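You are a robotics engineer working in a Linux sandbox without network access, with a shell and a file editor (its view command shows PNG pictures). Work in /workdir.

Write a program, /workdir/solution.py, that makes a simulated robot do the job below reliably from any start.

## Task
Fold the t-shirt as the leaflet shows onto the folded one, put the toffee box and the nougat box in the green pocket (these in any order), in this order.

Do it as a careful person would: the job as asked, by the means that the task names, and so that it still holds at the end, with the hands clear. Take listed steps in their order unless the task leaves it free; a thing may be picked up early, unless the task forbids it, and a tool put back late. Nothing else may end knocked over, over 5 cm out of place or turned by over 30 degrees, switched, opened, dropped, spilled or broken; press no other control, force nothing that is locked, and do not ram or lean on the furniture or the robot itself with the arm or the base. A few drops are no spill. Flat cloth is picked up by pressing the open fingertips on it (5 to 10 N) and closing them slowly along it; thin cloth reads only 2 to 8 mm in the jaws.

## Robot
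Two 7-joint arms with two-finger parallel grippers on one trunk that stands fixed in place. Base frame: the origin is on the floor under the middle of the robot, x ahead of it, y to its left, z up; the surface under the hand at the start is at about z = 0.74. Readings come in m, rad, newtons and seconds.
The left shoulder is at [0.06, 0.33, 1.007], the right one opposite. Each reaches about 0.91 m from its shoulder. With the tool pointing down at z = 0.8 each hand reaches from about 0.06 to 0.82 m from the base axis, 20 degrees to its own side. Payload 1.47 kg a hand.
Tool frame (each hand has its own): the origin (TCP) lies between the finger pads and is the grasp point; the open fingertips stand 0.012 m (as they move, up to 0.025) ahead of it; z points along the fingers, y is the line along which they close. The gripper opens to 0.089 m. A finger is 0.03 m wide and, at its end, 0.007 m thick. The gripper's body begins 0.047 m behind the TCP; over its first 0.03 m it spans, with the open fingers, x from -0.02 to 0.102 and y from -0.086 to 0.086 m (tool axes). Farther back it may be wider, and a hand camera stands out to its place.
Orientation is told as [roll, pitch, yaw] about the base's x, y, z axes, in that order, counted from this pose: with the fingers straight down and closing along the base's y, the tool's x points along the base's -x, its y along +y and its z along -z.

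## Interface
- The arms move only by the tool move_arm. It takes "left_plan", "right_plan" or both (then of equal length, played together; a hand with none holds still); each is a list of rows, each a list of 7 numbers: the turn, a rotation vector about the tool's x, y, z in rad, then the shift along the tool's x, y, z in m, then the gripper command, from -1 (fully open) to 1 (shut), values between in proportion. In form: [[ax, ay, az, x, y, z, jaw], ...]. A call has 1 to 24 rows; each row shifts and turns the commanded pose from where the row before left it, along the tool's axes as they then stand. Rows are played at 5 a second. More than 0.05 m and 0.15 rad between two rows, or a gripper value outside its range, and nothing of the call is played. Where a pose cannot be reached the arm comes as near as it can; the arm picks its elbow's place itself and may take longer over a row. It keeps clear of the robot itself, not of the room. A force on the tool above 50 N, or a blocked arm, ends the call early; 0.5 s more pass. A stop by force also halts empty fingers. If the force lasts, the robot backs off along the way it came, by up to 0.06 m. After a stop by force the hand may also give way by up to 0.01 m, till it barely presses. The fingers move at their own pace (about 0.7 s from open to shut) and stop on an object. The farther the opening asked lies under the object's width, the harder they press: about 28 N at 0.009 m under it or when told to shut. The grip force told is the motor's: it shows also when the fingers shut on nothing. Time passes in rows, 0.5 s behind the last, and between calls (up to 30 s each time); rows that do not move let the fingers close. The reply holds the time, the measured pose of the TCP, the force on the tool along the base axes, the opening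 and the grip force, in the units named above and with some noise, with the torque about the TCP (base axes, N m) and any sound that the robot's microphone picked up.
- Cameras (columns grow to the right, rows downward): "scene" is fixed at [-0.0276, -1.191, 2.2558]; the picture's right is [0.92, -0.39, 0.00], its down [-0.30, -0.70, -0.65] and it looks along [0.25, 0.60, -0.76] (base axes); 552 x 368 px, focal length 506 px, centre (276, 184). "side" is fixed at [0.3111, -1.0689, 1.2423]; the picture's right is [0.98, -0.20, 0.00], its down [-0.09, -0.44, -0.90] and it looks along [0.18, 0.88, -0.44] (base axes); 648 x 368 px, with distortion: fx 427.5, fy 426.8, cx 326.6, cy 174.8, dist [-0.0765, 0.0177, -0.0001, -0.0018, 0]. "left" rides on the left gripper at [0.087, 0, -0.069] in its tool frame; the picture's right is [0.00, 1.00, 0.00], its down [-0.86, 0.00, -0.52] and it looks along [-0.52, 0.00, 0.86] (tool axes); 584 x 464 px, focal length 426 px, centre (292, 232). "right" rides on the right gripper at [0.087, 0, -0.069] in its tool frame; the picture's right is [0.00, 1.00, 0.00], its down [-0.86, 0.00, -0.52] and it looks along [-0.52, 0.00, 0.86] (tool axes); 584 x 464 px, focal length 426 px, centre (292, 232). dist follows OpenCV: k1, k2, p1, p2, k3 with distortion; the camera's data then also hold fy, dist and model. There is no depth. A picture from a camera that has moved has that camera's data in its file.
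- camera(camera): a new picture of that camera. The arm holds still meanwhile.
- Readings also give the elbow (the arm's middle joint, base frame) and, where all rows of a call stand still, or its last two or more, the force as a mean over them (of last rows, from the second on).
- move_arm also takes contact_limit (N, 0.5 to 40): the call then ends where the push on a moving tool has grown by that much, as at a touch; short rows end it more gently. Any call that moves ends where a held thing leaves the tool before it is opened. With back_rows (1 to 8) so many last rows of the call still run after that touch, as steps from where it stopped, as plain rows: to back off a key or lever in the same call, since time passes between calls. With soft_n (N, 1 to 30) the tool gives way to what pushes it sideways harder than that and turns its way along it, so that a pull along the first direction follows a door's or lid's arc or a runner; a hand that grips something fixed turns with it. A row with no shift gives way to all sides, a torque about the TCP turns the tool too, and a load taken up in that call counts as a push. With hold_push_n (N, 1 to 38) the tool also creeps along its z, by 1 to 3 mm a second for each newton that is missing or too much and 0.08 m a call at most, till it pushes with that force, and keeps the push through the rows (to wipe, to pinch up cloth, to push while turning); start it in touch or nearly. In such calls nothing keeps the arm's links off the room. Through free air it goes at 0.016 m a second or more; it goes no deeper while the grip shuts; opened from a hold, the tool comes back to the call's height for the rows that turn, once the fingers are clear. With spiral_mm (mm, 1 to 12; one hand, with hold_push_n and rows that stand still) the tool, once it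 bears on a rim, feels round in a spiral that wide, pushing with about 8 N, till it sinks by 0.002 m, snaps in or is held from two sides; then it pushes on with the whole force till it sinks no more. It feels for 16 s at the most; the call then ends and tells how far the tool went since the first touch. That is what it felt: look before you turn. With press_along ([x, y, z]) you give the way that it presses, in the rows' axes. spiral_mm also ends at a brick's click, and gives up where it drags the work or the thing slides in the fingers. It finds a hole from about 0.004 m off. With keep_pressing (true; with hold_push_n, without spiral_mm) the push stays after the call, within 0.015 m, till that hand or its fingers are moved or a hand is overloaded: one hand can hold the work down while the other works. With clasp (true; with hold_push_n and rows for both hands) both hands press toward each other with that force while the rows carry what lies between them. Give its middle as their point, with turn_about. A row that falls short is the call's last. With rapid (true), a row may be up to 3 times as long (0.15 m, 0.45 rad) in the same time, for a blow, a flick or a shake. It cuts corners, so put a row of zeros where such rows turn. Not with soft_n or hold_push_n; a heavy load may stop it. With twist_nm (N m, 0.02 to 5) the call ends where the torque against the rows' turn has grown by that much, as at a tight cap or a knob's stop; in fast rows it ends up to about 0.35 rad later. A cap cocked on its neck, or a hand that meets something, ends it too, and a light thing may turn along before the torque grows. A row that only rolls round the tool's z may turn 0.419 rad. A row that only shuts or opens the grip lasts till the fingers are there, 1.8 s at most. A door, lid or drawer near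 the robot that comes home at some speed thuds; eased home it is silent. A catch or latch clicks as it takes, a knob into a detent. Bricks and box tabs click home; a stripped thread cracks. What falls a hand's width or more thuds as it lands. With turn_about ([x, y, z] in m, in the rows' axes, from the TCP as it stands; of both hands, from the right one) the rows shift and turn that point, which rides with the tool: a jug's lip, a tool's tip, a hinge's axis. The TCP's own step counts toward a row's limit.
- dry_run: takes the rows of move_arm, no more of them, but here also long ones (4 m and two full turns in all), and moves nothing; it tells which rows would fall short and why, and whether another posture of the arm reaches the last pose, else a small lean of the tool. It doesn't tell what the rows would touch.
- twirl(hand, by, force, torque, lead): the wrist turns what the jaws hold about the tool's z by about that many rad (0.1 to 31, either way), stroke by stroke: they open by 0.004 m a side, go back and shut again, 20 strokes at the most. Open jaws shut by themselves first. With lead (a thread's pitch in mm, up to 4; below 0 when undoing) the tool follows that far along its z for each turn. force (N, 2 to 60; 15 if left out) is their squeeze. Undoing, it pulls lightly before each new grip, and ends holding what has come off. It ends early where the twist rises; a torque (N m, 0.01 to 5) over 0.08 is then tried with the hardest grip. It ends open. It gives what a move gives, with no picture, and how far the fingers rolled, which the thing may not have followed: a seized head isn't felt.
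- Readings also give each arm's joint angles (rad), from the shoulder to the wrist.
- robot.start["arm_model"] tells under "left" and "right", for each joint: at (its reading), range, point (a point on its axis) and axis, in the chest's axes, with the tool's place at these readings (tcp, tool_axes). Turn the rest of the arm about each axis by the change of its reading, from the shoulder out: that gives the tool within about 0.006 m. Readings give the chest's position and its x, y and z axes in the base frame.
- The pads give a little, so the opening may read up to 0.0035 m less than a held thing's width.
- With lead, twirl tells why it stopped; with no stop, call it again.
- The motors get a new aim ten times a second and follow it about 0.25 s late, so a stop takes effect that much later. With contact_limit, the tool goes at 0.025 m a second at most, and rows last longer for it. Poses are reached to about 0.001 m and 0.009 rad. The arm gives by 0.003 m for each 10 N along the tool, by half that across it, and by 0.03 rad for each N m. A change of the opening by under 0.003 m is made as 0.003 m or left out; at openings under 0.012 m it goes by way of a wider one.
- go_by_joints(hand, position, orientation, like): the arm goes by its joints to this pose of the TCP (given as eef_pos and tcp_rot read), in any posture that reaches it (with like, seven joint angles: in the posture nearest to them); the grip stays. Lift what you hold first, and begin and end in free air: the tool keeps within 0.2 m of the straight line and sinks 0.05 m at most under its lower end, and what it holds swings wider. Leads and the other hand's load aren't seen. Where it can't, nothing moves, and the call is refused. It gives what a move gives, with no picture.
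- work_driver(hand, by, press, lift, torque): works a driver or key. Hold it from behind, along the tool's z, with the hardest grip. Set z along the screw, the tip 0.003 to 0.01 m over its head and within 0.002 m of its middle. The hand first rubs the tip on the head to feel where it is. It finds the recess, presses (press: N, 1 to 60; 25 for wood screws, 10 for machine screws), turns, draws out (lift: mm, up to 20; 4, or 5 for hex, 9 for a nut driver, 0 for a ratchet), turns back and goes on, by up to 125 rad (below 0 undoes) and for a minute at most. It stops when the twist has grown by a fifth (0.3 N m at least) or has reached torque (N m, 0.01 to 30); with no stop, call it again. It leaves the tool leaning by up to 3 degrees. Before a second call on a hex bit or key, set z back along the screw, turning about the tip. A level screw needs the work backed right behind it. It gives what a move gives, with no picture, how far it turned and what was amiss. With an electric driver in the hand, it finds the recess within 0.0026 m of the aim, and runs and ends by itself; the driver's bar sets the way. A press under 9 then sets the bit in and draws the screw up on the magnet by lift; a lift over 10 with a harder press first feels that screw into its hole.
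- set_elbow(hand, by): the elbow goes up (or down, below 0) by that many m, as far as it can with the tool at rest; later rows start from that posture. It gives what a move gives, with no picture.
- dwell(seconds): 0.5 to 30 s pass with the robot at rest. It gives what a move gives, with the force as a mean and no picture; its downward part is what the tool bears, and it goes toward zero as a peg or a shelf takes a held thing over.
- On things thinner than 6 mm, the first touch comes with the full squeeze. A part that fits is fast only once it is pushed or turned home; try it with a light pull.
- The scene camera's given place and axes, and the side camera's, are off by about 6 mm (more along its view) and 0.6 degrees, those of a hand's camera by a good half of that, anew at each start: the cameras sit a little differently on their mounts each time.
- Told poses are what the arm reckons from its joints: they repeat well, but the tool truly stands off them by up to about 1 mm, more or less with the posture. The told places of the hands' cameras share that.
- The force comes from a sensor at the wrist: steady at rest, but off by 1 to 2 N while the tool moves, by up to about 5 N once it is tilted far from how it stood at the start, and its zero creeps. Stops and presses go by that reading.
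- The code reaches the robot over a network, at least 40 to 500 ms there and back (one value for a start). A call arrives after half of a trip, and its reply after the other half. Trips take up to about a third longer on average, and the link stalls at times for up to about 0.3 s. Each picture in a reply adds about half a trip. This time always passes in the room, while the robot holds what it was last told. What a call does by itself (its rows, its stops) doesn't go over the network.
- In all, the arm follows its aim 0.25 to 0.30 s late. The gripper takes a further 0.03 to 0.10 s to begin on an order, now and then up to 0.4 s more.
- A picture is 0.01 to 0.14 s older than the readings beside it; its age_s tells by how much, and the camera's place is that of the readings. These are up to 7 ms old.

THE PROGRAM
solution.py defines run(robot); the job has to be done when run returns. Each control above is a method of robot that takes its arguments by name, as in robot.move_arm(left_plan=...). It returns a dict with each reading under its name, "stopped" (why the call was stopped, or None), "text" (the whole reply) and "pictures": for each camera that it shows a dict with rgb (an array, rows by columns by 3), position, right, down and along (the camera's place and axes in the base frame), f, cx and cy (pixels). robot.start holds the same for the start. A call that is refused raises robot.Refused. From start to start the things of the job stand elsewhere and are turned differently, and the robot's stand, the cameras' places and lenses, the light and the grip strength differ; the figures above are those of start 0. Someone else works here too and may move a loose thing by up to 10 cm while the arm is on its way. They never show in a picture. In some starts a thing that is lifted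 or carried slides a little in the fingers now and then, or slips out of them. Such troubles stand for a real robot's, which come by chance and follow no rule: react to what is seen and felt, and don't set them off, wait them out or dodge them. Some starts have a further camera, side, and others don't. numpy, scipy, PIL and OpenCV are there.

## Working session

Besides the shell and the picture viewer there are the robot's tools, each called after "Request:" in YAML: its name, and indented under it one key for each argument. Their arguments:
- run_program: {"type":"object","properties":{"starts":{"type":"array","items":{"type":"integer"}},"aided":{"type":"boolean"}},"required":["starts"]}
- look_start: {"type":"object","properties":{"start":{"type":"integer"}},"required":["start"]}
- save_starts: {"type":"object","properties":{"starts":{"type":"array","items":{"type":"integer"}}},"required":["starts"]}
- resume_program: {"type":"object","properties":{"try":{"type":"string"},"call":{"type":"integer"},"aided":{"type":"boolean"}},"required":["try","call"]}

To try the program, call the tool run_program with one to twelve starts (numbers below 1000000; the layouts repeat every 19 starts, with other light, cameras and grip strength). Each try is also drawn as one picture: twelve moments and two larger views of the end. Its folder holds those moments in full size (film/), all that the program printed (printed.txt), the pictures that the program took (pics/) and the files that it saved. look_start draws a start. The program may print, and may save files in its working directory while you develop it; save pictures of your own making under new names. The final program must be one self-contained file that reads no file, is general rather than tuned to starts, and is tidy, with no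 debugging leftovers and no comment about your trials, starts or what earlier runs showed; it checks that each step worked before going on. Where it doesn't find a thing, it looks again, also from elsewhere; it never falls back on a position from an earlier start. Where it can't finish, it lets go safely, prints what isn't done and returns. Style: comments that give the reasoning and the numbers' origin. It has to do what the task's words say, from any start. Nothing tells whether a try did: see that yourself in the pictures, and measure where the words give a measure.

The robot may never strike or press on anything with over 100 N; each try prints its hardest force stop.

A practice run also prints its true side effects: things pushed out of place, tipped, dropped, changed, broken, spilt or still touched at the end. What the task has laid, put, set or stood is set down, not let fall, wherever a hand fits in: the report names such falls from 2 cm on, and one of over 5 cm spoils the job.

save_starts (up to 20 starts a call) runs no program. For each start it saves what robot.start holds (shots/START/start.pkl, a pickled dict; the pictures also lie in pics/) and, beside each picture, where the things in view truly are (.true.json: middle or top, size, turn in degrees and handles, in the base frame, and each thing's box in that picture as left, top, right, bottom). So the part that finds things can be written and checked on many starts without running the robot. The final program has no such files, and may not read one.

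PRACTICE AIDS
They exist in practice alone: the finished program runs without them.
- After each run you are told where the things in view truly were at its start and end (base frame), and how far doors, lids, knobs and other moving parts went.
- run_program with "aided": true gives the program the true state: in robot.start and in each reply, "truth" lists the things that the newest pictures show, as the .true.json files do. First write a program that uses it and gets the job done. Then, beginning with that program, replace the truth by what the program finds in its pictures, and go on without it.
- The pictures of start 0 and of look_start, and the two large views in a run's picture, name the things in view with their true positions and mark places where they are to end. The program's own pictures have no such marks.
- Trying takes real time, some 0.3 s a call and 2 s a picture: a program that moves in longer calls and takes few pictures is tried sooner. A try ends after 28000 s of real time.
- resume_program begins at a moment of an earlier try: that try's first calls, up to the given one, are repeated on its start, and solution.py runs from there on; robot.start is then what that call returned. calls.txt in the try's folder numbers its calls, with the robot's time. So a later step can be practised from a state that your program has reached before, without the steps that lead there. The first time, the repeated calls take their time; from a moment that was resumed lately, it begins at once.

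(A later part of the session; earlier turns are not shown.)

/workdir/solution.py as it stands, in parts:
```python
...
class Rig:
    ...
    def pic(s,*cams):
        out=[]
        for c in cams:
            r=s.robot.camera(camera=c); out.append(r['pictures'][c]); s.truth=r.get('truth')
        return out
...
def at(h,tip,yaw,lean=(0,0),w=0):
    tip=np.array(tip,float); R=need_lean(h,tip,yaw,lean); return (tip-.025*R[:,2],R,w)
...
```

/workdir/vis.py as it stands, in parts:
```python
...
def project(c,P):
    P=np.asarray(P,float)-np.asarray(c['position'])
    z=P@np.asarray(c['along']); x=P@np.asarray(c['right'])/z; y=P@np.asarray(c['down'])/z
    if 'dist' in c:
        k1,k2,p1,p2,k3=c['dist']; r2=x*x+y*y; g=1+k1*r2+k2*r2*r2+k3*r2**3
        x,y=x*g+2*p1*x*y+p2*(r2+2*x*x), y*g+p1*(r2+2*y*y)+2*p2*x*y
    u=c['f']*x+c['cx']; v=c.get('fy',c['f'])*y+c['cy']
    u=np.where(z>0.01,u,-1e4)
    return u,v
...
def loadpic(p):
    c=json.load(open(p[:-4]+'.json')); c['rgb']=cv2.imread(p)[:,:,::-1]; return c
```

View /workdir/v/a.png

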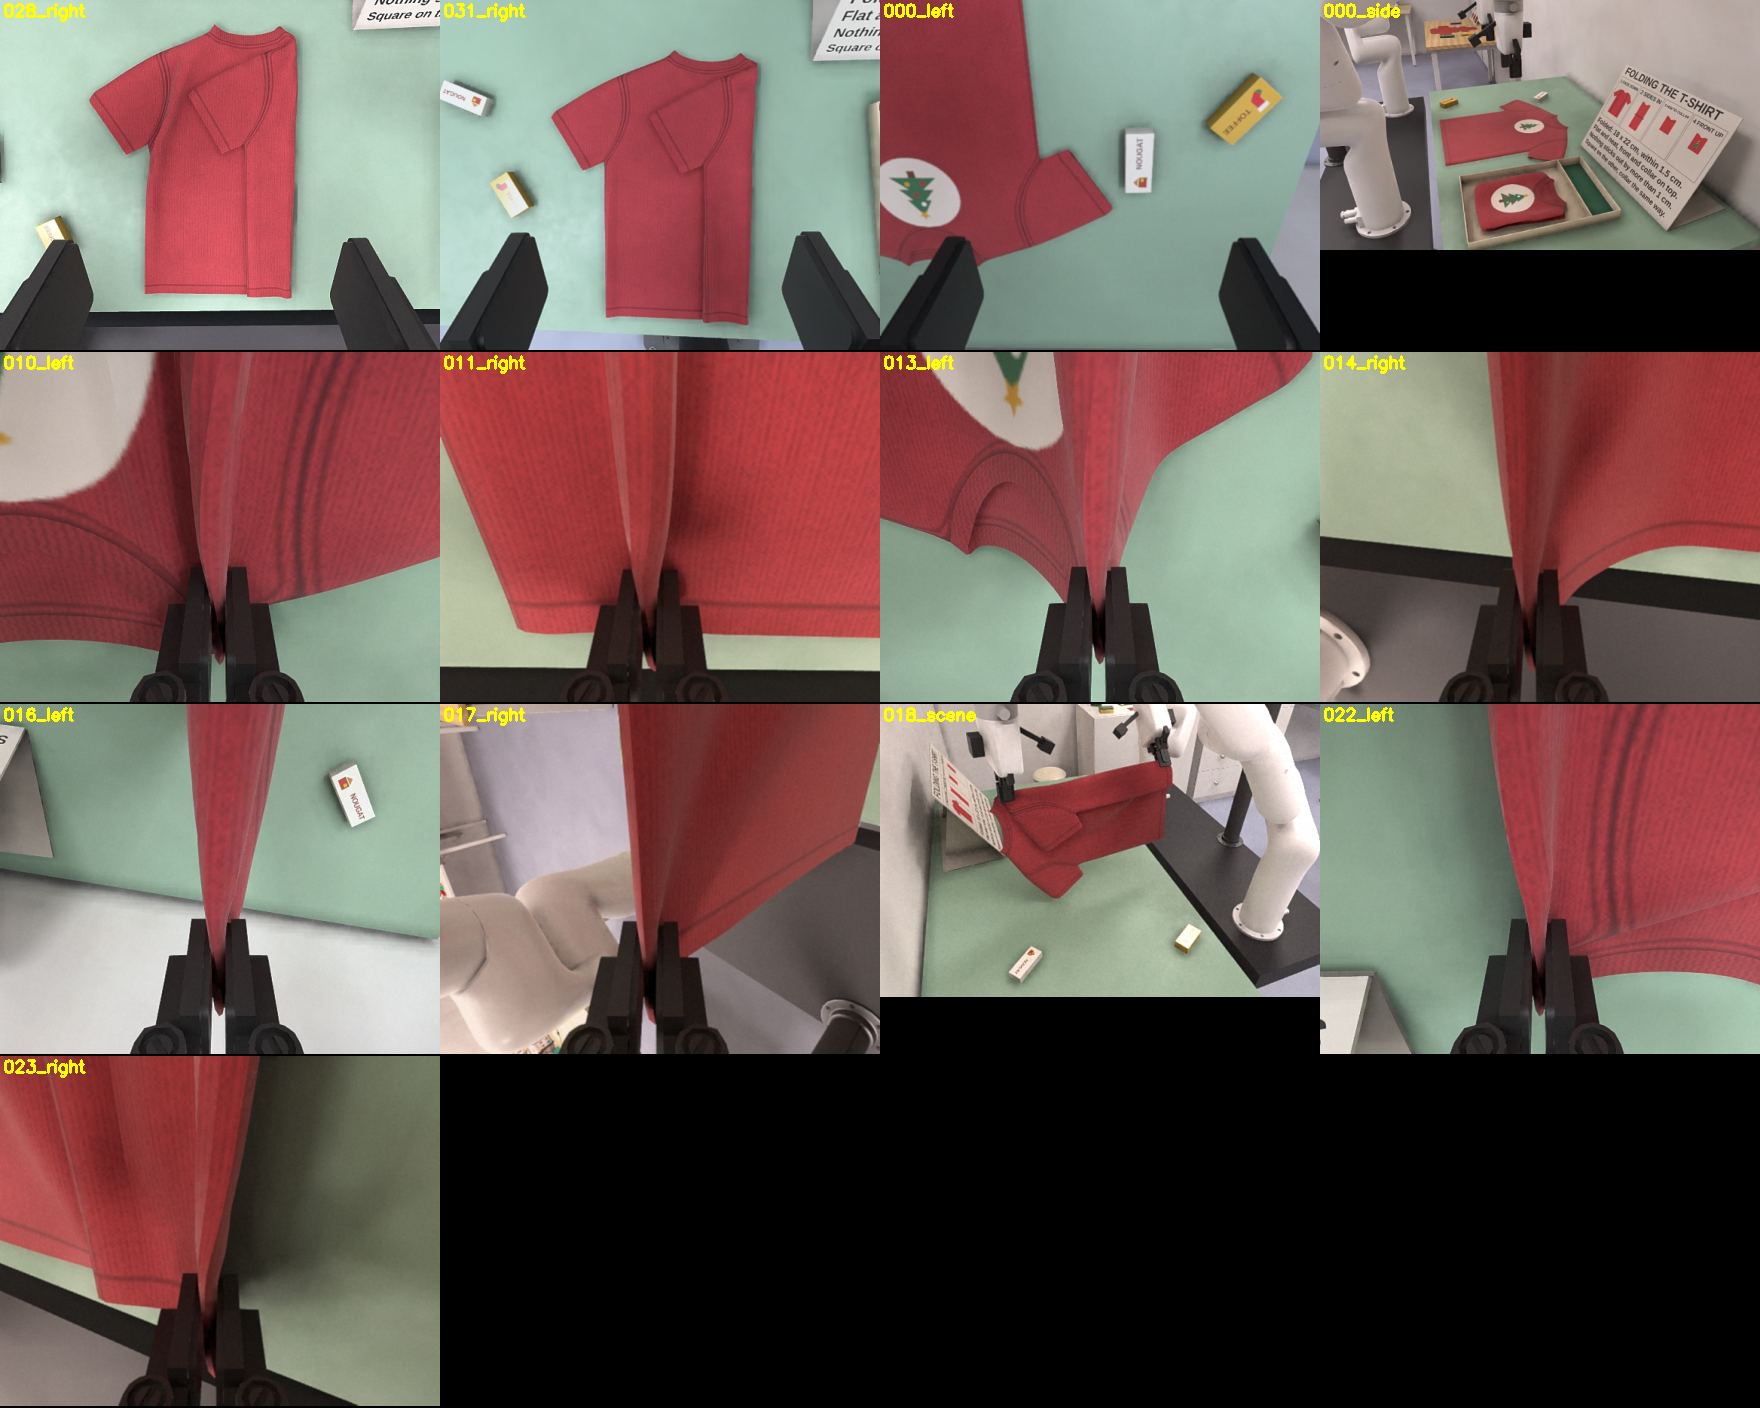

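```bash
mkdir -p /workdir/src && cd /workdir/src && cat > a_core.py <<'EOF'
import cv2
import numpy as np
from scipy.spatial.transform import Rotation

HANDS = ('left', 'right')
SIDE = {'left': 1, 'right': -1}
TABLE = 0.74
TIP = 0.025
OPEN = 0.089
DOWN = np.diag([-1., 1., -1.])


class Trouble(Exception):
    """A step did not go as planned."""


def unit(angle):
    return np.array([np.cos(np.radians(angle)), np.sin(np.radians(angle))])


def attitude(yaw=0., lean=(0, 0)):
    tilt = Rotation.from_rotvec(np.radians([lean[1], -lean[0], 0.]) * -1 * -1)
    return (tilt * Rotation.from_euler('z', yaw, degrees=True)).as_matrix() @ DOWN


def shoulder(hand):
    return np.array([0.06, 0.33 * SIDE[hand], 1.007])


def stretch(hand, tip, axes):
    wrist = tip - 0.272 * axes[:, 2] - shoulder(hand)
    along = wrist @ axes[:, 2]
    return np.hypot(np.linalg.norm(wrist - along * axes[:, 2]) - 0.076, along)


def pose(hand, xy, z, yaw, lean=(0, 0), gap=0., toward=None):
    tip = np.array([xy[0], xy[1], z], float)
    if toward is None:
        toward = (tip - shoulder(hand))[:2]
    toward = np.array(toward) / np.linalg.norm(toward)
    for extra in range(61):
        axes = attitude(yaw, np.array(lean) + extra * toward)
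        if stretch(hand, tip, axes) < 0.62:
            break
    return tip, axes, gap


class Arms:
    def __init__(self, robot):
        self.robot = robot
        self.reading = robot.start
        self.aim = {h: (*self.measured(h), self.gap(h) if self.reading[h + '_gripper_force'] < 2 else 0.) for h in HANDS}

    def measured(self, hand):
        axes = Rotation.from_euler('xyz', self.reading[hand + '_tcp_rot']).as_matrix() @ DOWN
        return np.array(self.reading[hand + '_eef_pos']) + TIP * axes[:, 2], axes

    def gap(self, hand):
        return self.reading[hand + '_finger_gap']

    def force(self, hand):
        return np.array(self.reading[hand + '_force'])

    def between(self, keys, step, turn):
        now = {h: self.aim[h] for h in keys[0]}
        steps = []
        for key in keys:
            goal = {h: tuple(old if new is None else new for old, new in zip(now[h], key[h])) for h in now}
            spin = {h: Rotation.from_matrix(goal[h][1] @ now[h][1].T).as_rotvec() for h in now}
            count = max(1, *(int(np.ceil(max((np.linalg.norm(goal[h][0] - now[h][0]) + TIP * np.linalg.norm(spin[h])) / step,
                                             np.linalg.norm(spin[h]) / turn))) for h in now))
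            for t in np.arange(1, count + 1) / count:
                steps.append({h: (now[h][0] + t * (goal[h][0] - now[h][0]),
                                  Rotation.from_rotvec(t * spin[h]).as_matrix() @ now[h][1],
                                  goal[h][2]) for h in now})
            now = goal
        return steps

    def move(self, *keys, step=0.048, turn=0.145, tag='', **options):
        steps = self.between(keys, step, turn)
        for first in range(0, len(steps), 24):
            plans = {h + '_plan': [] for h in keys[0]}
            for stage in steps[first:first + 24]:
                for h, (tip, axes, gap) in stage.items():
                    old_tip, old_axes, _ = self.aim[h]
                    shift = (tip - TIP * axes[:, 2]) - (old_tip - TIP * old_axes[:, 2])
                    row = [*Rotation.from_matrix(old_axes.T @ axes).as_rotvec(), *(old_axes.T @ shift), 1 - 2 * gap / OPEN]
                    plans[h + '_plan'].append([float(v) for v in row])
                    self.aim[h] = (tip, axes, gap)
            self.reading = self.robot.move_arm(**plans, **options)
            show(self, tag, keys[0])  #DBG
            short = False
            for h in keys[0]:
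                tip, axes, gap = self.aim[h]
                real_tip, real_axes = self.measured(h)
                off = np.linalg.norm(real_tip - tip)
                if self.reading['stopped']:
                    self.aim[h] = (real_tip, real_axes, gap)
                elif 'hold_push_n' in options:
                    crept = (real_tip - tip - 0.0003 * self.force(h)) @ axes[:, 2]
                    self.aim[h] = (tip + crept * axes[:, 2], axes, gap)
                elif off > 0.015:
                    self.aim[h] = (real_tip, real_axes, gap)
                    short = True
                elif off > 0.002 and np.linalg.norm(self.force(h)) < 2.5:
                    self.aim[h] = (real_tip, axes, gap)
            if self.reading['stopped']:
                if 'contact_limit' in options:
                    return
                raise Trouble('the arm was stopped: ' + self.reading['stopped'])
            if short:
                raise Trouble('a hand fell short of its aim')

    def shifted(self, hand, by, gap=None):
        return self.aim[hand][0] + by, None, gap

    def swing(self, hand, tip, yaw, joints):
        axes = attitude(yaw)
        self.reading = self.robot.go_by_joints(hand=hand, position=[float(v) for v in tip - TIP * axes[:, 2]],
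                                               orientation=[0., 0., float(np.radians(yaw))], like=joints)
        self.aim[hand] = (*self.measured(hand), self.aim[hand][2])
        show(self, 'swing', [hand])  #DBG

    def picture(self, camera):
        reply = self.robot.camera(camera=camera)
        self.truth = reply.get('truth')  #DBG
        return reply['pictures'][camera]
EOF
cat > dbg.py <<'EOF'


def log(*a):
    with open('log.txt', 'a') as f: print(*a, file=f)
np.set_printoptions(precision=3, suppress=True, linewidth=200)
MODEL = {}
def links(h, q):
    m = MODEL[h]; R = np.eye(3); t = np.zeros(3); P = []
    for a, p, ax, qq in zip(m['at'], m['point'], m['axis'], q):
        p = np.array(p); P.append(R @ p + t); ax = np.array(ax); ax = ax / np.linalg.norm(ax)
        Q = Rotation.from_rotvec(ax * (qq - a)).as_matrix(); t = R @ (p - Q @ p) + t; R = R @ Q
    return np.array(P) + [0, 0, 1.007]
def blobs(g, h):
    P = links(h, g.reading[h + '_joint angles']); tip, R = g.measured(h); p = tip - TIP * R[:, 2]; out = []
    ch = [P[0] - [0, 0, .26], P[0], P[2], P[3], P[4], p - .247 * R[:, 2], p - .08 * R[:, 2]]
    for a, b in zip(ch, ch[1:]): out += [[*(a + (b - a) * t), .055] for t in np.linspace(0, 1, 8)]
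    out += [[*(p + R @ v), .025] for v in ([.087, 0, -.069], [0, .05, -.05], [0, -.05, -.05], [0, 0, 0])]
    return np.array(out)
def clearance(g):
    if not MODEL:
        if 'arm_model' not in g.robot.start: return ''
        MODEL.update(g.robot.start['arm_model'])
    A, B = blobs(g, 'left'), blobs(g, 'right')
    D = np.linalg.norm(A[:, None, :3] - B[None, :, :3], axis=2) - A[:, None, 3] - B[None, :, 3]
    i, j = np.unravel_index(D.argmin(), D.shape)
    return 'clear %.3f (%d,%d)' % (D.min(), i // 8, j // 8)
def show(g, tag, hs):
    r = g.reading
    for h in hs:
        log(tag, h[0], 't', r['time'], g.measured(h)[0], 'err', np.round((g.measured(h)[0] - g.aim[h][0]) * 1000), 'F', r[h + '_force'], 'gap', r[h + '_finger_gap'], r[h + '_gripper_force'], clearance(g), 'q', np.round(r[h + '_joint angles'], 1), (r['stopped'] or '')[:90])
    extra = [l for l in r['text'].split('\n') if not l.startswith(('time', 'left', 'right', 'chest'))]
    if extra: log('   TEXT', extra)
def tr(g, name='red t-shirt'):
    t = next((t for t in (g.truth or []) if t['name'] == name), None)
    log('TRUTH', t and {k: v for k, v in t.items() if k not in ('corners', 'box')}); return t
EOF
cat > b_vision.py <<'EOF'


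CELL = 0.001
GRID_X = np.arange(0.10, 1.00, CELL)
GRID_Y = np.arange(-0.80, 0.75, CELL)


def from_above(picture, z):
    offset = [GRID_X[:, None] - picture['position'][0], GRID_Y[None, :] - picture['position'][1], z - picture['position'][2]]
    depth, right, down = (sum(o * a for o, a in zip(offset, picture[axis])) for axis in ('along', 'right', 'down'))
    ahead = depth > 0.02
    depth = np.where(ahead, depth, 1)
    col = (picture['cx'] + picture['f'] * right / depth - 0.5).astype(np.float32)
    row = (picture['cy'] + picture['f'] * down / depth - 0.5).astype(np.float32)
    height, width = picture['rgb'].shape[:2]
    fingers = (row > 0.63 * height) & (np.abs(col - width / 2) > 0.22 * width)
    seen = ahead & (col > 1) & (col < width - 2) & (row > 1) & (row < height - 2) & ~fingers
    rgb = cv2.remap(cv2.GaussianBlur(np.asarray(picture['rgb'], np.float32), (0, 0), 0.7), col, row, cv2.INTER_LINEAR)
    return rgb, seen


def cells(mask):
    i, j = np.nonzero(mask)
    return np.stack([GRID_X[i], GRID_Y[j]], 1)


def patches(mask, seen, least):
    mask = cv2.morphologyEx((mask & seen).astype(np.uint8), cv2.MORPH_OPEN, np.ones((3, 3), np.uint8))
    unseen = cv2.dilate((~seen).astype(np.uint8), np.ones((7, 7), np.uint8)) > 0
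    found = []
    for contour in cv2.findContours(mask, cv2.RETR_EXTERNAL, cv2.CHAIN_APPROX_NONE)[0]:
        if cv2.contourArea(contour) * CELL ** 2 > least:
            filled = cv2.drawContours(np.zeros_like(mask), [contour], 0, 1, -1) > 0
            found.append(Patch(filled, not (filled & unseen).any()))
    return found


def redness(rgb):
    return (rgb[..., 0] - rgb[..., 1]) / (rgb[..., 0] + rgb[..., 1] + 10)


class Patch:
    def __init__(self, mask, whole):
        self.mask, self.whole = mask, whole
        self.points = cells(mask)
        self.area = len(self.points) * CELL ** 2
        self.centre = self.points.mean(0)
        self.turn_to(0.)

    def turn_to(self, angle):
        self.angle = angle
        self.u, self.v = unit(angle), unit(angle + 90)
        self.a, self.b = self.points @ self.u, self.points @ self.v

    def world(self, a, b):
        return a * self.u + b * self.v

    def outline(self, which, low, high):
        main, other = (self.a, self.b) if which in ('left', 'right') else (self.b, self.a)
        sign = 1 if which in ('left', 'far') else -1
        inside = (main >= low) & (main < high)
        if inside.sum() < 20:
            raise Trouble('the cloth does not have the expected outline')
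        slot = ((main[inside] - low) / 0.004).astype(int)
        best = np.full(slot.max() + 1, -9.)
        np.maximum.at(best, slot, sign * other[inside])
        there = np.nonzero(best > -9)[0]
        return low + 0.004 * (there + 0.5), sign * best[there]

    def edge(self, which, low, high):
        return float(np.median(self.outline(which, low, high)[1]))

    def slant(self, which, low, high):
        along, across = self.outline(which, low, high)
        half = len(along) // 2
        slope = np.median((across[-half:] - across[:half]) / (along[-half:] - along[:half]))
        return np.degrees(np.arctan(slope)) * (1 if which in ('left', 'right') else -1)

    def align(self, sides, start, end, guess=None):
        if guess is None:
            guess = (cv2.minAreaRect(self.points.astype(np.float32))[2] + 45) % 90 - 45
        self.turn_to(guess)
        for _ in range(2):
            near = self.a.min()
            self.turn_to(self.angle + np.mean([self.slant(s, near + start, near + end) for s in sides]))


def red_patches(picture, z, least=0.015):
    rgb, seen = from_above(picture, z)
    return patches(redness(rgb) > 0.15, seen, least)
EOF
cat > c_steps.py <<'EOF'


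WIDTH = 0.183
YAW = {'left': 0, 'right': 180}


def get_ready(arms):
    arms.move({h: (np.array([0.40, 0.3 * SIDE[h] if h == 'right' else max(arms.aim[h][0][1], 0.25), 1.0]), None, OPEN) for h in HANDS}, tag='out')
    arms.swing('right', np.array([0.40, -0.3, 1.0]), 180, [0.3, -0.3, -0.3, 2.1, -0.1, 1.3, 0.1])
    arms.swing('left', np.array([0.42, 0.25, 1.0]), 10, [0.5, -0.3, -0.3, 2.1, -0.1, 1.3, -2.7])


def look_down(arms, hand, xy, height=0.55):
    """Camera over xy."""
    tip = np.array(xy) + [-0.03, 0]
    arms.move({hand: pose(hand, tip, TABLE + height - 0.125, 180, (28, 0), OPEN)}, tag='look')
    return arms.picture(hand)


def find_cloth(arms, xy, z, height=0.55):
    xy = np.array(xy, float)
    for attempt in range(4):
        found = red_patches(look_down(arms, 'right', xy, height), z)
        tr(arms)  #DBG
        if found:
            cloth = min(found, key=lambda p: np.linalg.norm(p.centre - xy))
            if cloth.whole:
                return cloth
            xy = (cloth.points.min(0) + cloth.points.max(0)) / 2
        height += 0.04
    raise Trouble('the shirt is not in view')


def pinch(arms, grips, force=7):
    """grips: hand -> pose with the fingertips on the cloth."""
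    arms.move(*({h: (tip + [0, 0, up], axes, gap) for h, (tip, axes, gap) in grips.items()} for up in (0.035, 0.012, 0.)), tag='above')
    still = {h: (None, None, None) for h in grips}
    arms.move(still, still, hold_push_n=force, tag='press')
    count = int(np.ceil((max(g[2] for g in grips.values()) - 0.014) / 0.005))
    closing = [{h: (None, None, g[2] + (0.014 - g[2]) * i / count) for h, g in grips.items()} for i in range(1, count + 1)]
    arms.move(*closing, {h: (None, None, 0.) for h in grips}, hold_push_n=force, tag='close')
    if min(arms.gap(h) for h in grips) < 0.001:
        raise Trouble('a pinch missed the cloth')


def let_go(arms, hands, outward, gap=0.03):
    out = np.array([*outward, 0.])
    arms.move({h: (None, None, gap) for h in hands},
              {h: arms.shifted(h, 0.025 * out + [0, 0, 0.005]) for h in hands},
              {h: arms.shifted(h, 0.04 * out + [0, 0, 0.08]) for h in hands}, tag='open')


def park_left(arms):
    arms.move({'left': pose('left', (0.42, 0.3), 0.98, 10, gap=0.04)}, tag='park')


def face_down(arms, shirt):
    shirt.align(('left', 'right'), 0.03, 0.22)
    near = shirt.a.min()
    left, right = (shirt.edge(s, near + 0.03, near + 0.22) for s in ('left', 'right'))
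    middle = (left + right) / 2
    line = middle + WIDTH / 2
    hem, top = (shirt.edge(s, line - 0.015, line + 0.015) for s in ('near', 'far'))
    log('shirt', shirt.angle, shirt.world(hem, middle), 'width', left - right, 'top', top - hem, 'span', shirt.b.max() - middle, middle - shirt.b.min())  #DBG
    gap = 0.052
    spot = {'left': top - 0.021, 'right': hem + 0.017}
    grips = {h: pose(h, shirt.world(spot[h], line), TABLE + 0.004, YAW[h] + shirt.angle, gap=gap, toward=shirt.u) for h in HANDS}
    arms.move({'left': (grips['left'][0] + [0, 0, 0.08], *grips['left'][1:]),
               'right': (grips['right'][0] + [0.03, -0.06, 0.08], *grips['right'][1:])}, tag='hover')
    pinch(arms, grips)
    x0, y0 = shirt.world(hem, middle)
    goal = float(np.clip(-0.03 + 0.7 * max(x0 - 0.25, 0), y0 - 0.09, y0 - 0.04))
    hang = line - shirt.b.min() - gap / 2
    x = {h: x0 + spot[h] - hem for h in HANDS}

    def ridge(y, height, lean=0, lag=0, twist=0, far_lean=0):
        return {'left': pose('left', (x['left'], y), TABLE + 0.004 + height, twist, (0, far_lean)),
                'right': pose('right', (x['right'], y - lag), TABLE + 0.004 + height, 180, (0, lean))}
    y = y0 + WIDTH / 2
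    end = goal - WIDTH / 2 + gap / 2
    down = end + hang + 0.04
    arms.move(ridge(y, 0.03), ridge(y - 0.02, 0.08, 10), ridge(y - 0.04, 0.2, 30), ridge(y - 0.02, hang + 0.03, 45, 0.03, 10),
              ridge(down + 0.02, hang + 0.03, 55, 0.07, 20), step=0.04, tag='lift')
    arms.move(ridge(down, hang, 55, 0.06, 18), ridge(down - 0.10, hang - 0.09, 48, 0.03, 8), ridge(down - 0.20, hang - 0.18, 38),
              ridge(end + 0.06, 0.04, 25), ridge(end + 0.03, 0.015, 25), ridge(end, 0.01, 25), step=0.03, tag='lay')
    let_go(arms, HANDS, (0, -1))
    park_left(arms)
    return np.array([x0 + 0.22, goal + 0.06])


def second_side(arms, shirt):
    shirt.align(('right',), 0.05, 0.38, 0.)
    near = shirt.a.min()
    fold = shirt.edge('right', near + 0.05, near + 0.38)
    side = shirt.edge('left', near + 0.015, near + 0.05)
    hem = shirt.edge('near', side - 0.04, side - 0.01)
    cuff = shirt.b.max()
    cuff_a = float(np.median(shirt.a[shirt.b > cuff - 0.004]))
    log('half', shirt.angle, shirt.world(hem, fold), 'side', side - fold, 'cuff', cuff - fold, cuff_a - hem)  #DBG
    gap, bite = 0.038, 0.030
    spot = {'left': (cuff_a - 0.005, cuff - bite), 'right': (hem + 0.014, side - bite)}
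    grips = {h: pose(h, shirt.world(a, b + gap / 2), TABLE + 0.004, YAW[h] + shirt.angle + (10 if h == 'left' else 0), gap=gap, toward=shirt.u) for h, (a, b) in spot.items()}
    arms.move({'left': (grips['left'][0] + [0, 0, 0.08], *grips['left'][1:]),
               'right': (grips['right'][0] + [0.03, -0.08, 0.08], *grips['right'][1:])}, tag='hover')
    pinch(arms, grips)
    arms.picture('left'); arms.picture('right'); tr(arms)  #DBG
    line = fold + gap / 2 + WIDTH
    keys = []
    for angle in (25, 50, 70, 90, 110, 130, 150, 165, 180):
        key = {}
        for h, (a, b) in spot.items():
            radius = b + gap / 2 - line
            across = line + radius * unit(angle)[0] + 0.008 * angle / 180
            height = 0.8 * radius * unit(angle)[1] + 0.014 * angle / 180
            lean = 25 * angle / 180 if h == 'right' else 0
            key[h] = pose(h, shirt.world(a, across), TABLE + 0.004 + height, YAW[h] + shirt.angle + (10 if h == 'left' else 0), lean * shirt.v)
        keys.append(key)
    arms.move(*keys, step=0.03, tag='fold')
    let_go(arms, HANDS, -shirt.v)
    park_left(arms)
    return shirt.world(hem + 0.22, line - WIDTH / 2)


def hem_to_collar(arms, strip):
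    strip.align(('left', 'right'), 0.05, 0.38, 0.)
    near = strip.a.min()
    left, right = (strip.edge(s, near + 0.05, near + 0.38) for s in ('left', 'right'))
    middle = (left + right) / 2
    collar = strip.a.max()
    across = {h: middle + SIDE[h] * 0.058 for h in HANDS}
    hem = {h: strip.edge('near', across[h] - 0.015, across[h] + 0.015) for h in HANDS}
    log('strip', strip.angle, strip.world(near, middle), 'widths', [round(strip.edge('left', near + t, near + t + .04) - strip.edge('right', near + t, near + t + .04), 3) for t in (.02, .12, .22, .3, .37)], 'max', strip.b.max() - strip.b.min(), 'len', collar - hem['left'], collar - hem['right'])  #DBG
    gap, bite = 0.036, 0.026
    yaw = {'left': 270 + strip.angle, 'right': -270 + strip.angle}
    wait = {h: strip.world(near + 0.12, middle + SIDE[h] * 0.2) for h in HANDS}
    arms.move(*({'left': pose('left', wait['left'], 0.93, l, gap=gap), 'right': pose('right', wait['right'], 0.93, r, gap=gap)}
                for l, r in ((90, -210), (180, -240), (yaw['left'], yaw['right']))), tag='spin')

    def hands(a, height, forward=0, gap=0.):
        return {h: pose(h, strip.world(a if a is not None else hem[h] + bite - gap / 2, across[h]), TABLE + 0.004 + height, yaw[h], -SIDE[h] * 18 * strip.v + forward * strip.u, gap) for h in HANDS}
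    arms.move(hands(None, 0.08, gap=gap), tag='hover')
    pinch(arms, hands(None, 0.005, gap=gap))
    start = np.mean(list(hem.values()))
    free = collar - start - bite
    arms.move(hands(start + 0.02, 0.04), hands(start + 0.07, 0.14), hands(start + 0.13, 0.235), step=0.035, tag='raise')
    arms.picture('left'); arms.picture('right'); arms.picture('scene'); tr(arms)  #DBG
    collar = start + 0.13 + free - 0.235 + 0.015
    end = collar - 0.015 - bite
    arms.move(hands(end - 0.11, 0.175), hands(end - 0.06, 0.12), step=0.03, tag='over')
    arms.picture('left'); arms.picture('right'); tr(arms); log('collar expected', strip.world(collar, middle))  #DBG
    arms.move(hands(end - 0.02, 0.06), hands(end, 0.022), step=0.025, tag='down')
    let_go(arms, HANDS, strip.u)
    arms.move({'left': pose('left', (0.42, 0.35), 0.98, 270, gap=0.04), 'right': pose('right', strip.world(end - 0.1, middle - 0.1), 0.95, -225, gap=0.04)}, tag='park')
    return strip.world(collar - 0.11, middle)


def measure_packet(packet):
    packet.align(('left', 'right'), 0.03, 0.19)
    near = packet.a.min()
    packet.left, packet.right = (packet.edge(s, near + 0.03, near + 0.19) for s in ('left', 'right'))
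    packet.middle = (packet.left + packet.right) / 2
    packet.near = packet.edge('near', packet.middle - 0.06, packet.middle + 0.06)
    packet.far = packet.a.max()
    log('packet', round(packet.angle, 1), packet.world((packet.near + packet.far) / 2, packet.middle), 'w %.3f l %.3f maxw %.3f maxl %.3f' % (packet.left - packet.right, packet.far - packet.near, np.ptp(packet.b), np.ptp(packet.a)))  #DBG
    return packet


def onto_pile(arms, packet, pile):
    gap, bite = 0.045, 0.034
    grip = pose('right', packet.world(packet.near + bite - gap / 2, packet.middle), TABLE + 0.022, -270 + packet.angle, gap=gap)
    arms.move({'right': (grip[0] + [0, 0, 0.10], attitude(-225), gap)}, {'right': (grip[0] + [0, 0, 0.06], grip[1], gap)}, tag='hover')
    pinch(arms, {'right': grip})
    hang = packet.far - packet.near - bite
    top = TABLE + 0.025
    start = grip[0][:2]
    arms.move({'right': pose('right', start + 0.01 * packet.u, TABLE + 0.06, -270 + packet.angle)},
              {'right': pose('right', start + 0.07 * packet.u, top + hang + 0.03, -270 + packet.angle)}, step=0.03, tag='lift')
    arms.picture('scene'); arms.picture('right'); tr(arms)  #DBG
    end = (pile.near + pile.far) / 2 - (packet.far - packet.near) / 2 + bite
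    yaw = -90 + pile.angle

    def hand(a, height, lean=0):
        return {'right': pose('right', pile.world(a, pile.middle), top + height, yaw, lean * pile.u)}
    over = pile.world(end + hang + 0.02, pile.middle)
    arms.move({'right': pose('right', (start + over) / 2 - [0.02, 0], top + hang + 0.03, -180)}, hand(end + hang + 0.02, hang + 0.03), step=0.03, turn=0.12, tag='carry')
    arms.picture('scene'); arms.picture('right'); tr(arms)  #DBG
    arms.move(hand(end + hang + 0.015, hang), hand(end + hang - 0.05, hang - 0.055, 10), hand(end + 0.06, 0.055, 25), hand(end + 0.02, 0.025, 30), hand(end, 0.015, 30), step=0.025, tag='lay')
    arms.picture('scene'); tr(arms)  #DBG
    let_go(arms, ['right'], -pile.u, 0.045)


def run(robot):
    arms = Arms(robot)
    get_ready(arms)
    where = face_down(arms, find_cloth(arms, (0.48, 0.0), TABLE + 0.003, 0.6))
    where = second_side(arms, find_cloth(arms, where, TABLE + 0.004))
    where = hem_to_collar(arms, find_cloth(arms, where, TABLE + 0.007))
    pile = measure_packet(find_cloth(arms, (0.42, -0.45), TABLE + 0.02, 0.5))
    packet = measure_packet(find_cloth(arms, where, TABLE + 0.013, 0.42))
    onto_pile(arms, packet, pile)
    measure_packet(find_cloth(arms, pile.centre, TABLE + 0.035, 0.45))
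    for c in ('scene', 'side'):  #DBG
        if c in robot.start['pictures']: arms.picture(c)  #DBG
EOF
sed -i 's/ \* -1 \* -1//' a_core.py
cat > ../build.sh <<'EOF'
#!/bin/sh
cd /workdir/src && cat a_core.py dbg.py b_vision.py c_steps.py $EXTRA > ../solution.py && python3 -m py_compile ../solution.py
EOF
chmod +x ../build.sh; ../build.sh; cd ..; python3 - <<'EOF'
import vis,time,numpy as np,os
ns={}; exec(open('solution.py').read(),ns)
print(ns['attitude'](0,(30,0))[:,2],ns['attitude'](0,(0,30))[:,2])
for s,f in ((0,'028'),(1,'031'),(5,'028'),(7,'031'),(16,'029')):
    c=vis.loadpic(f'runs/008_start{s}/pics/{f}_right.png'); t=time.time()
    P=ns['red_patches'](c,.744); p=P[0]; p.align(('right',),.05,.38,0.)
    near=p.a.min(); fold=p.edge('right',near+.05,near+.38); side=p.edge('left',near+.015,near+.05); hem=p.edge('near',side-.04,side-.01); cuff=p.b.max(); ca=np.median(p.a[p.b>cuff-.004])
    print(s,len(P),p.whole,round(p.angle,1),p.world(hem,side),p.world(ca,cuff),round(side-fold,3),round(cuff-fold,3),round(time.time()-t,2))
EOF
```

```text
[ 0.5    0.    -0.866] [ 0.     0.5   -0.866]
0 1 True 0.0 [0.228 0.14 ] [0.554 0.219] 0.253 0.332 0.08
1 1 True 0.0 [0.376 0.207] [0.71  0.301] 0.239 0.333 0.04
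5 1 True 1.4 [0.212 0.06 ] [0.542 0.166] 0.235 0.333 0.03
7 1 True -0.3 [0.29  0.141] [0.614 0.243] 0.226 0.33 0.04
16 1 True 0.0 [0.232 0.133] [0.555 0.212] 0.248 0.327 0.03
```

```bash
cd /workdir && sed -i 's|    line = middle + WIDTH / 2$|    line = middle + WIDTH / 2 + 0.007|' src/c_steps.py && ./build.sh
```

```text
(no output)
```

Request:
run_program:
  starts: [0,14,12,1,5,3]
  aided: true

```text
start 0: the program crashed; ended at 34 s after 14 calls; force stops 0; side effects: tee is still touched; picture: runs/009_start0/film.png
truly, at the start (base frame, m): red t-shirt middle [0.451, -0.03, 0.742], its own corners (two of the hem, then the upper outer ends) [[0.219, 0.137, 0.742], [0.22, -0.196, 0.742], [0.566, -0.282, 0.743], [0.566, 0.223, 0.743]], the middle of its top edge [0.654, -0.03, 0.742], 100% lying open; toffee box middle [0.327, 0.28, 0.751], turned 23.0 degrees; green pocket top [0.54, -0.488, 0.744], turned -84.0 degrees; nougat box middle [0.463, 0.385, 0.75], turned 177.0 degrees; gift tray middle [0.399, -0.501, 0.754], turned -84.0 degrees; folded red t-shirt middle [0.361, -0.504, 0.754], turned -85.0 degrees
truly, at the end (base frame, m): red t-shirt middle [0.453, -0.029, 0.744], its own corners (two of the hem, then the upper outer ends) [[0.227, -0.095, 0.758], [0.222, 0.099, 0.742], [0.567, 0.19, 0.742], [0.572, -0.007, 0.749]], the middle of its top edge [0.653, -0.058, 0.742], 80% lying open; toffee box middle [0.327, 0.28, 0.751], turned 23.0 degrees; green pocket top [0.54, -0.488, 0.744], turned -84.0 degrees; nougat box middle [0.463, 0.385, 0.75], turned 177.0 degrees; folding leaflet middle [0.763, -0.41, 0.873], turned -88.0 degrees; folded red t-shirt middle [0.361, -0.504, 0.754], turned -85.0 degrees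; gift tray middle [0.399, -0.501, 0.754], turned -84.0 degrees
Traceback (most recent call last):
  File "solution.py", line 447, in run
    where = face_down(arms, find_cloth(arms, (0.48, 0.0), TABLE + 0.003, 0.6))
  File "solution.py", line 338, in face_down
    let_go(arms, HANDS, (0, -1))
    ~~~~~~^^^^^^^^^^^^^^^^^^^^^^
  File "solution.py", line 300, in let_go
    arms.move({h: (None, None, gap) for h in hands},
    ~~~~~~~~~^^^^^^^^^^^^^^^^^^^^^^^^^^^^^^^^^^^^^^^
  File "solution.py", line 112, in move
    raise Trouble('a hand fell short of its aim')
<run_path>.Trouble: a hand fell short of its aim

start 14: the program crashed; ended at 40 s after 14 calls; force stops 0; side effects: none; picture: runs/009_start14/film.png
truly, at the start (base frame, m): red t-shirt middle [0.451, 0.02, 0.742], its own corners (two of the hem, then the upper outer ends) [[0.219, 0.187, 0.742], [0.22, -0.146, 0.742], [0.566, -0.232, 0.743], [0.566, 0.273, 0.743]], the middle of its top edge [0.654, 0.02, 0.742], 100% lying open; toffee box middle [0.268, 0.323, 0.751], turned -149.0 degrees; green pocket top [0.568, -0.384, 0.744], turned -92.0 degrees; nougat box middle [0.661, 0.258, 0.75], turned 41.0 degrees; folded red t-shirt middle [0.388, -0.376, 0.754], turned -93.0 degrees; gift tray middle [0.427, -0.378, 0.754], turned -92.0 degrees; folding leaflet middle [0.764, -0.372, 0.873], turned -87.0 degrees
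truly, at the end (base frame, m): red t-shirt middle [0.454, 0.006, 0.744], its own corners (two of the hem, then the upper outer ends) [[0.221, -0.056, 0.752], [0.225, 0.138, 0.742], [0.57, 0.222, 0.744], [0.568, 0.031, 0.747]], the middle of its top edge [0.654, -0.026, 0.742], 80% lying open; toffee box middle [0.268, 0.323, 0.751], turned -149.0 degrees; green pocket top [0.568, -0.384, 0.744], turned -92.0 degrees; nougat box middle [0.661, 0.258, 0.75], turned 41.0 degrees; folding leaflet middle [0.764, -0.372, 0.873], turned -87.0 degrees; folded red t-shirt middle [0.388, -0.376, 0.754], turned -93.0 degrees; gift tray middle [0.427, -0.378, 0.754], turned -92.0 degrees
Traceback (most recent call last):
  File "solution.py", line 447, in run
    where = face_down(arms, find_cloth(arms, (0.48, 0.0), TABLE + 0.003, 0.6))
  File "solution.py", line 338, in face_down
    let_go(arms, HANDS, (0, -1))
    ~~~~~~^^^^^^^^^^^^^^^^^^^^^^
  File "solution.py", line 300, in let_go
    arms.move({h: (None, None, gap) for h in hands},
    ~~~~~~~~~^^^^^^^^^^^^^^^^^^^^^^^^^^^^^^^^^^^^^^^
  File "solution.py", line 112, in move
    raise Trouble('a hand fell short of its aim')
<run_path>.Trouble: a hand fell short of its aim

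start 12: the program ran to its end; ended at 154 s after 70 calls; force stops 0; side effects: none; picture: runs/009_start12/film.png
truly, at the start (base frame, m): red t-shirt middle [0.501, -0.08, 0.742], its own corners (two of the hem, then the upper outer ends) [[0.27, 0.087, 0.742], [0.27, -0.246, 0.742], [0.616, -0.332, 0.743], [0.616, 0.173, 0.743]], the middle of its top edge [0.704, -0.08, 0.742], 100% lying open; toffee box middle [0.547, 0.208, 0.751], turned 86.0 degrees; green pocket top [0.592, -0.516, 0.744], turned -84.0 degrees; nougat box middle [0.616, 0.3, 0.75], turned 22.0 degrees; folded red t-shirt middle [0.413, -0.534, 0.754], turned -84.0 degrees; gift tray middle [0.451, -0.531, 0.754], turned -84.0 degrees; folding leaflet middle [0.782, -0.491, 0.873], turned -94.0 degrees
truly, at the end (base frame, m): red t-shirt middle [0.439, -0.527, 0.782], its own corners (two of the hem, then the upper outer ends) [[0.477, -0.506, 0.767], [0.47, -0.578, 0.766], [0.576, -0.587, 0.768], [0.509, -0.506, 0.766]], the middle of its top edge [0.53, -0.512, 0.752], 30% lying open; toffee box middle [0.547, 0.208, 0.751], turned 86.0 degrees; green pocket top [0.592, -0.516, 0.744], turned -84.0 degrees; nougat box middle [0.616, 0.3, 0.75], turned 22.0 degrees; folded red t-shirt middle [0.413, -0.534, 0.754], turned -84.0 degrees; gift tray middle [0.451, -0.531, 0.754], turned -84.0 degrees

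start 1: the program crashed; ended at 27 s after 11 calls; force stops 0; side effects: none; picture: runs/009_start1/film.png
truly, at the start (base frame, m): red t-shirt middle [0.601, 0.12, 0.742], its own corners (two of the hem, then the upper outer ends) [[0.369, 0.287, 0.742], [0.37, -0.046, 0.742], [0.716, -0.132, 0.743], [0.716, 0.373, 0.743]], the middle of its top edge [0.804, 0.12, 0.742], 100% lying open; toffee box middle [0.58, 0.372, 0.751], turned -148.0 degrees; green pocket top [0.708, -0.336, 0.744], turned -84.0 degrees; nougat box middle [0.741, 0.452, 0.75], turned 68.0 degrees; folded red t-shirt middle [0.529, -0.355, 0.754], turned -84.0 degrees; gift tray middle [0.567, -0.351, 0.754], turned -84.0 degrees
truly, at the end (base frame, m): red t-shirt middle [0.601, 0.12, 0.742], its own corners (two of the hem, then the upper outer ends) [[0.369, 0.287, 0.742], [0.37, -0.046, 0.742], [0.716, -0.132, 0.743], [0.716, 0.373, 0.743]], the middle of its top edge [0.804, 0.12, 0.742], 100% lying open; toffee box middle [0.58, 0.372, 0.751], turned -148.0 degrees; green pocket top [0.708, -0.336, 0.744], turned -84.0 degrees; nougat box middle [0.741, 0.452, 0.75], turned 68.0 degrees
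Traceback (most recent call last):
  File "solution.py", line 447, in run
    where = face_down(arms, find_cloth(arms, (0.48, 0.0), TABLE + 0.003, 0.6))
                            ~~~~~~~~~~^^^^^^^^^^^^^^^^^^^^^^^^^^^^^^^^^^^^^^^
  File "solution.py", line 283, in find_cloth
    raise Trouble('the shirt is not in view')
<run_path>.Trouble: the shirt is not in view

start 5: the program crashed; ended at 39 s after 14 calls; force stops 0; side effects: tee is still touched; picture: runs/009_start5/film.png
truly, at the start (base frame, m): red t-shirt middle [0.451, -0.08, 0.742], its own corners (two of the hem, then the upper outer ends) [[0.22, 0.087, 0.742], [0.22, -0.246, 0.742], [0.566, -0.332, 0.743], [0.566, 0.173, 0.743]], the middle of its top edge [0.654, -0.08, 0.742], 100% lying open; toffee box middle [0.287, 0.231, 0.751], turned -164.0 degrees; green pocket top [0.553, -0.501, 0.744], turned -85.0 degrees; nougat box middle [0.554, 0.21, 0.75], turned -5.0 degrees; folded red t-shirt middle [0.374, -0.517, 0.754], turned -85.0 degrees; gift tray middle [0.412, -0.514, 0.754], turned -85.0 degrees
truly, at the end (base frame, m): red t-shirt middle [0.453, -0.095, 0.744], its own corners (two of the hem, then the upper outer ends) [[0.221, -0.142, 0.748], [0.224, 0.036, 0.742], [0.569, 0.118, 0.745], [0.568, -0.057, 0.748]], the middle of its top edge [0.653, -0.132, 0.742], 77% lying open; toffee box middle [0.287, 0.231, 0.751], turned -164.0 degrees; green pocket top [0.553, -0.501, 0.744], turned -85.0 degrees; nougat box middle [0.554, 0.21, 0.75], turned -5.0 degrees; folded red t-shirt middle [0.374, -0.517, 0.754], turned -85.0 degrees; gift tray middle [0.412, -0.514, 0.754], turned -85.0 degrees; folding leaflet middle [0.762, -0.542, 0.873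], turned -86.0 degrees
Traceback (most recent call last):
  File "solution.py", line 447, in run
    where = face_down(arms, find_cloth(arms, (0.48, 0.0), TABLE + 0.003, 0.6))
  File "solution.py", line 338, in face_down
    let_go(arms, HANDS, (0, -1))
    ~~~~~~^^^^^^^^^^^^^^^^^^^^^^
  File "solution.py", line 300, in let_go
    arms.move({h: (None, None, gap) for h in hands},
    ~~~~~~~~~^^^^^^^^^^^^^^^^^^^^^^^^^^^^^^^^^^^^^^^
  File "solution.py", line 112, in move
    raise Trouble('a hand fell short of its aim')
<run_path>.Trouble: a hand fell short of its aim

start 3: the program crashed; ended at 153 s after 60 calls; force stops 0; side effects: tee is still touched; picture: runs/009_start3/film.png
truly, at the start (base frame, m): red t-shirt middle [0.501, 0.07, 0.742], its own corners (two of the hem, then the upper outer ends) [[0.269, 0.237, 0.742], [0.27, -0.096, 0.742], [0.616, -0.182, 0.743], [0.616, 0.323, 0.743]], the middle of its top edge [0.704, 0.07, 0.742], 100% lying open; toffee box middle [0.464, 0.47, 0.751], turned -37.0 degrees; green pocket top [0.631, -0.384, 0.744], turned -89.0 degrees; nougat box middle [0.529, 0.359, 0.75], turned -178.0 degrees
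truly, at the end (base frame, m): red t-shirt middle [0.505, -0.388, 0.785], its own corners (two of the hem, then the upper outer ends) [[0.493, -0.376, 0.768], [0.536, -0.414, 0.767], [0.63, -0.479, 0.752], [0.569, -0.399, 0.764]], the middle of its top edge [0.58, -0.378, 0.764], 30% lying open; toffee box middle [0.464, 0.47, 0.751], turned -37.0 degrees; green pocket top [0.631, -0.384, 0.744], turned -89.0 degrees; nougat box middle [0.529, 0.359, 0.75], turned -178.0 degrees; folded red t-shirt middle [0.452, -0.388, 0.754], turned -89.0 degrees; gift tray middle [0.49, -0.388, 0.754], turned -89.0 degrees; folding leaflet middle [0.807, -0.383, 0.873], turned -92.0 degrees
Traceback (most recent call last):
  File "solution.py", line 452, in run
    onto_pile(arms, packet, pile)
    ~~~~~~~~~^^^^^^^^^^^^^^^^^^^^
  File "solution.py", line 439, in onto_pile
    arms.move(hand(end + hang + 0.015, hang), hand(end + hang - 0.05, hang - 0.055, 10), hand(end + 0.06, 0.055, 25), hand(end + 0.02, 0.025, 30), hand(end, 0.015, 30), step=0.025, tag='lay')
    ~~~~~~~~~^^^^^^^^^^^^^^^^^^^^^^^^^^^^^^^^^^^^^^^^^^^^^^^^^^^^^^^^^^^^^^^^^^^^^^^^^^^^^^^^^^^^^^^^^^^^^^^^^^^^^^^^^^^^^^^^^^^^^^^^^^^^^^^^^^^^^^^^^^^^^^^^^^^^^^^^^^^^^^^^^^^^^^^^^^^^^^^^^^
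  File "solution.py", line 112, in move
    raise Trouble('a hand fell short of its aim')
<run_path>.Trouble: a hand fell short of its aim
```

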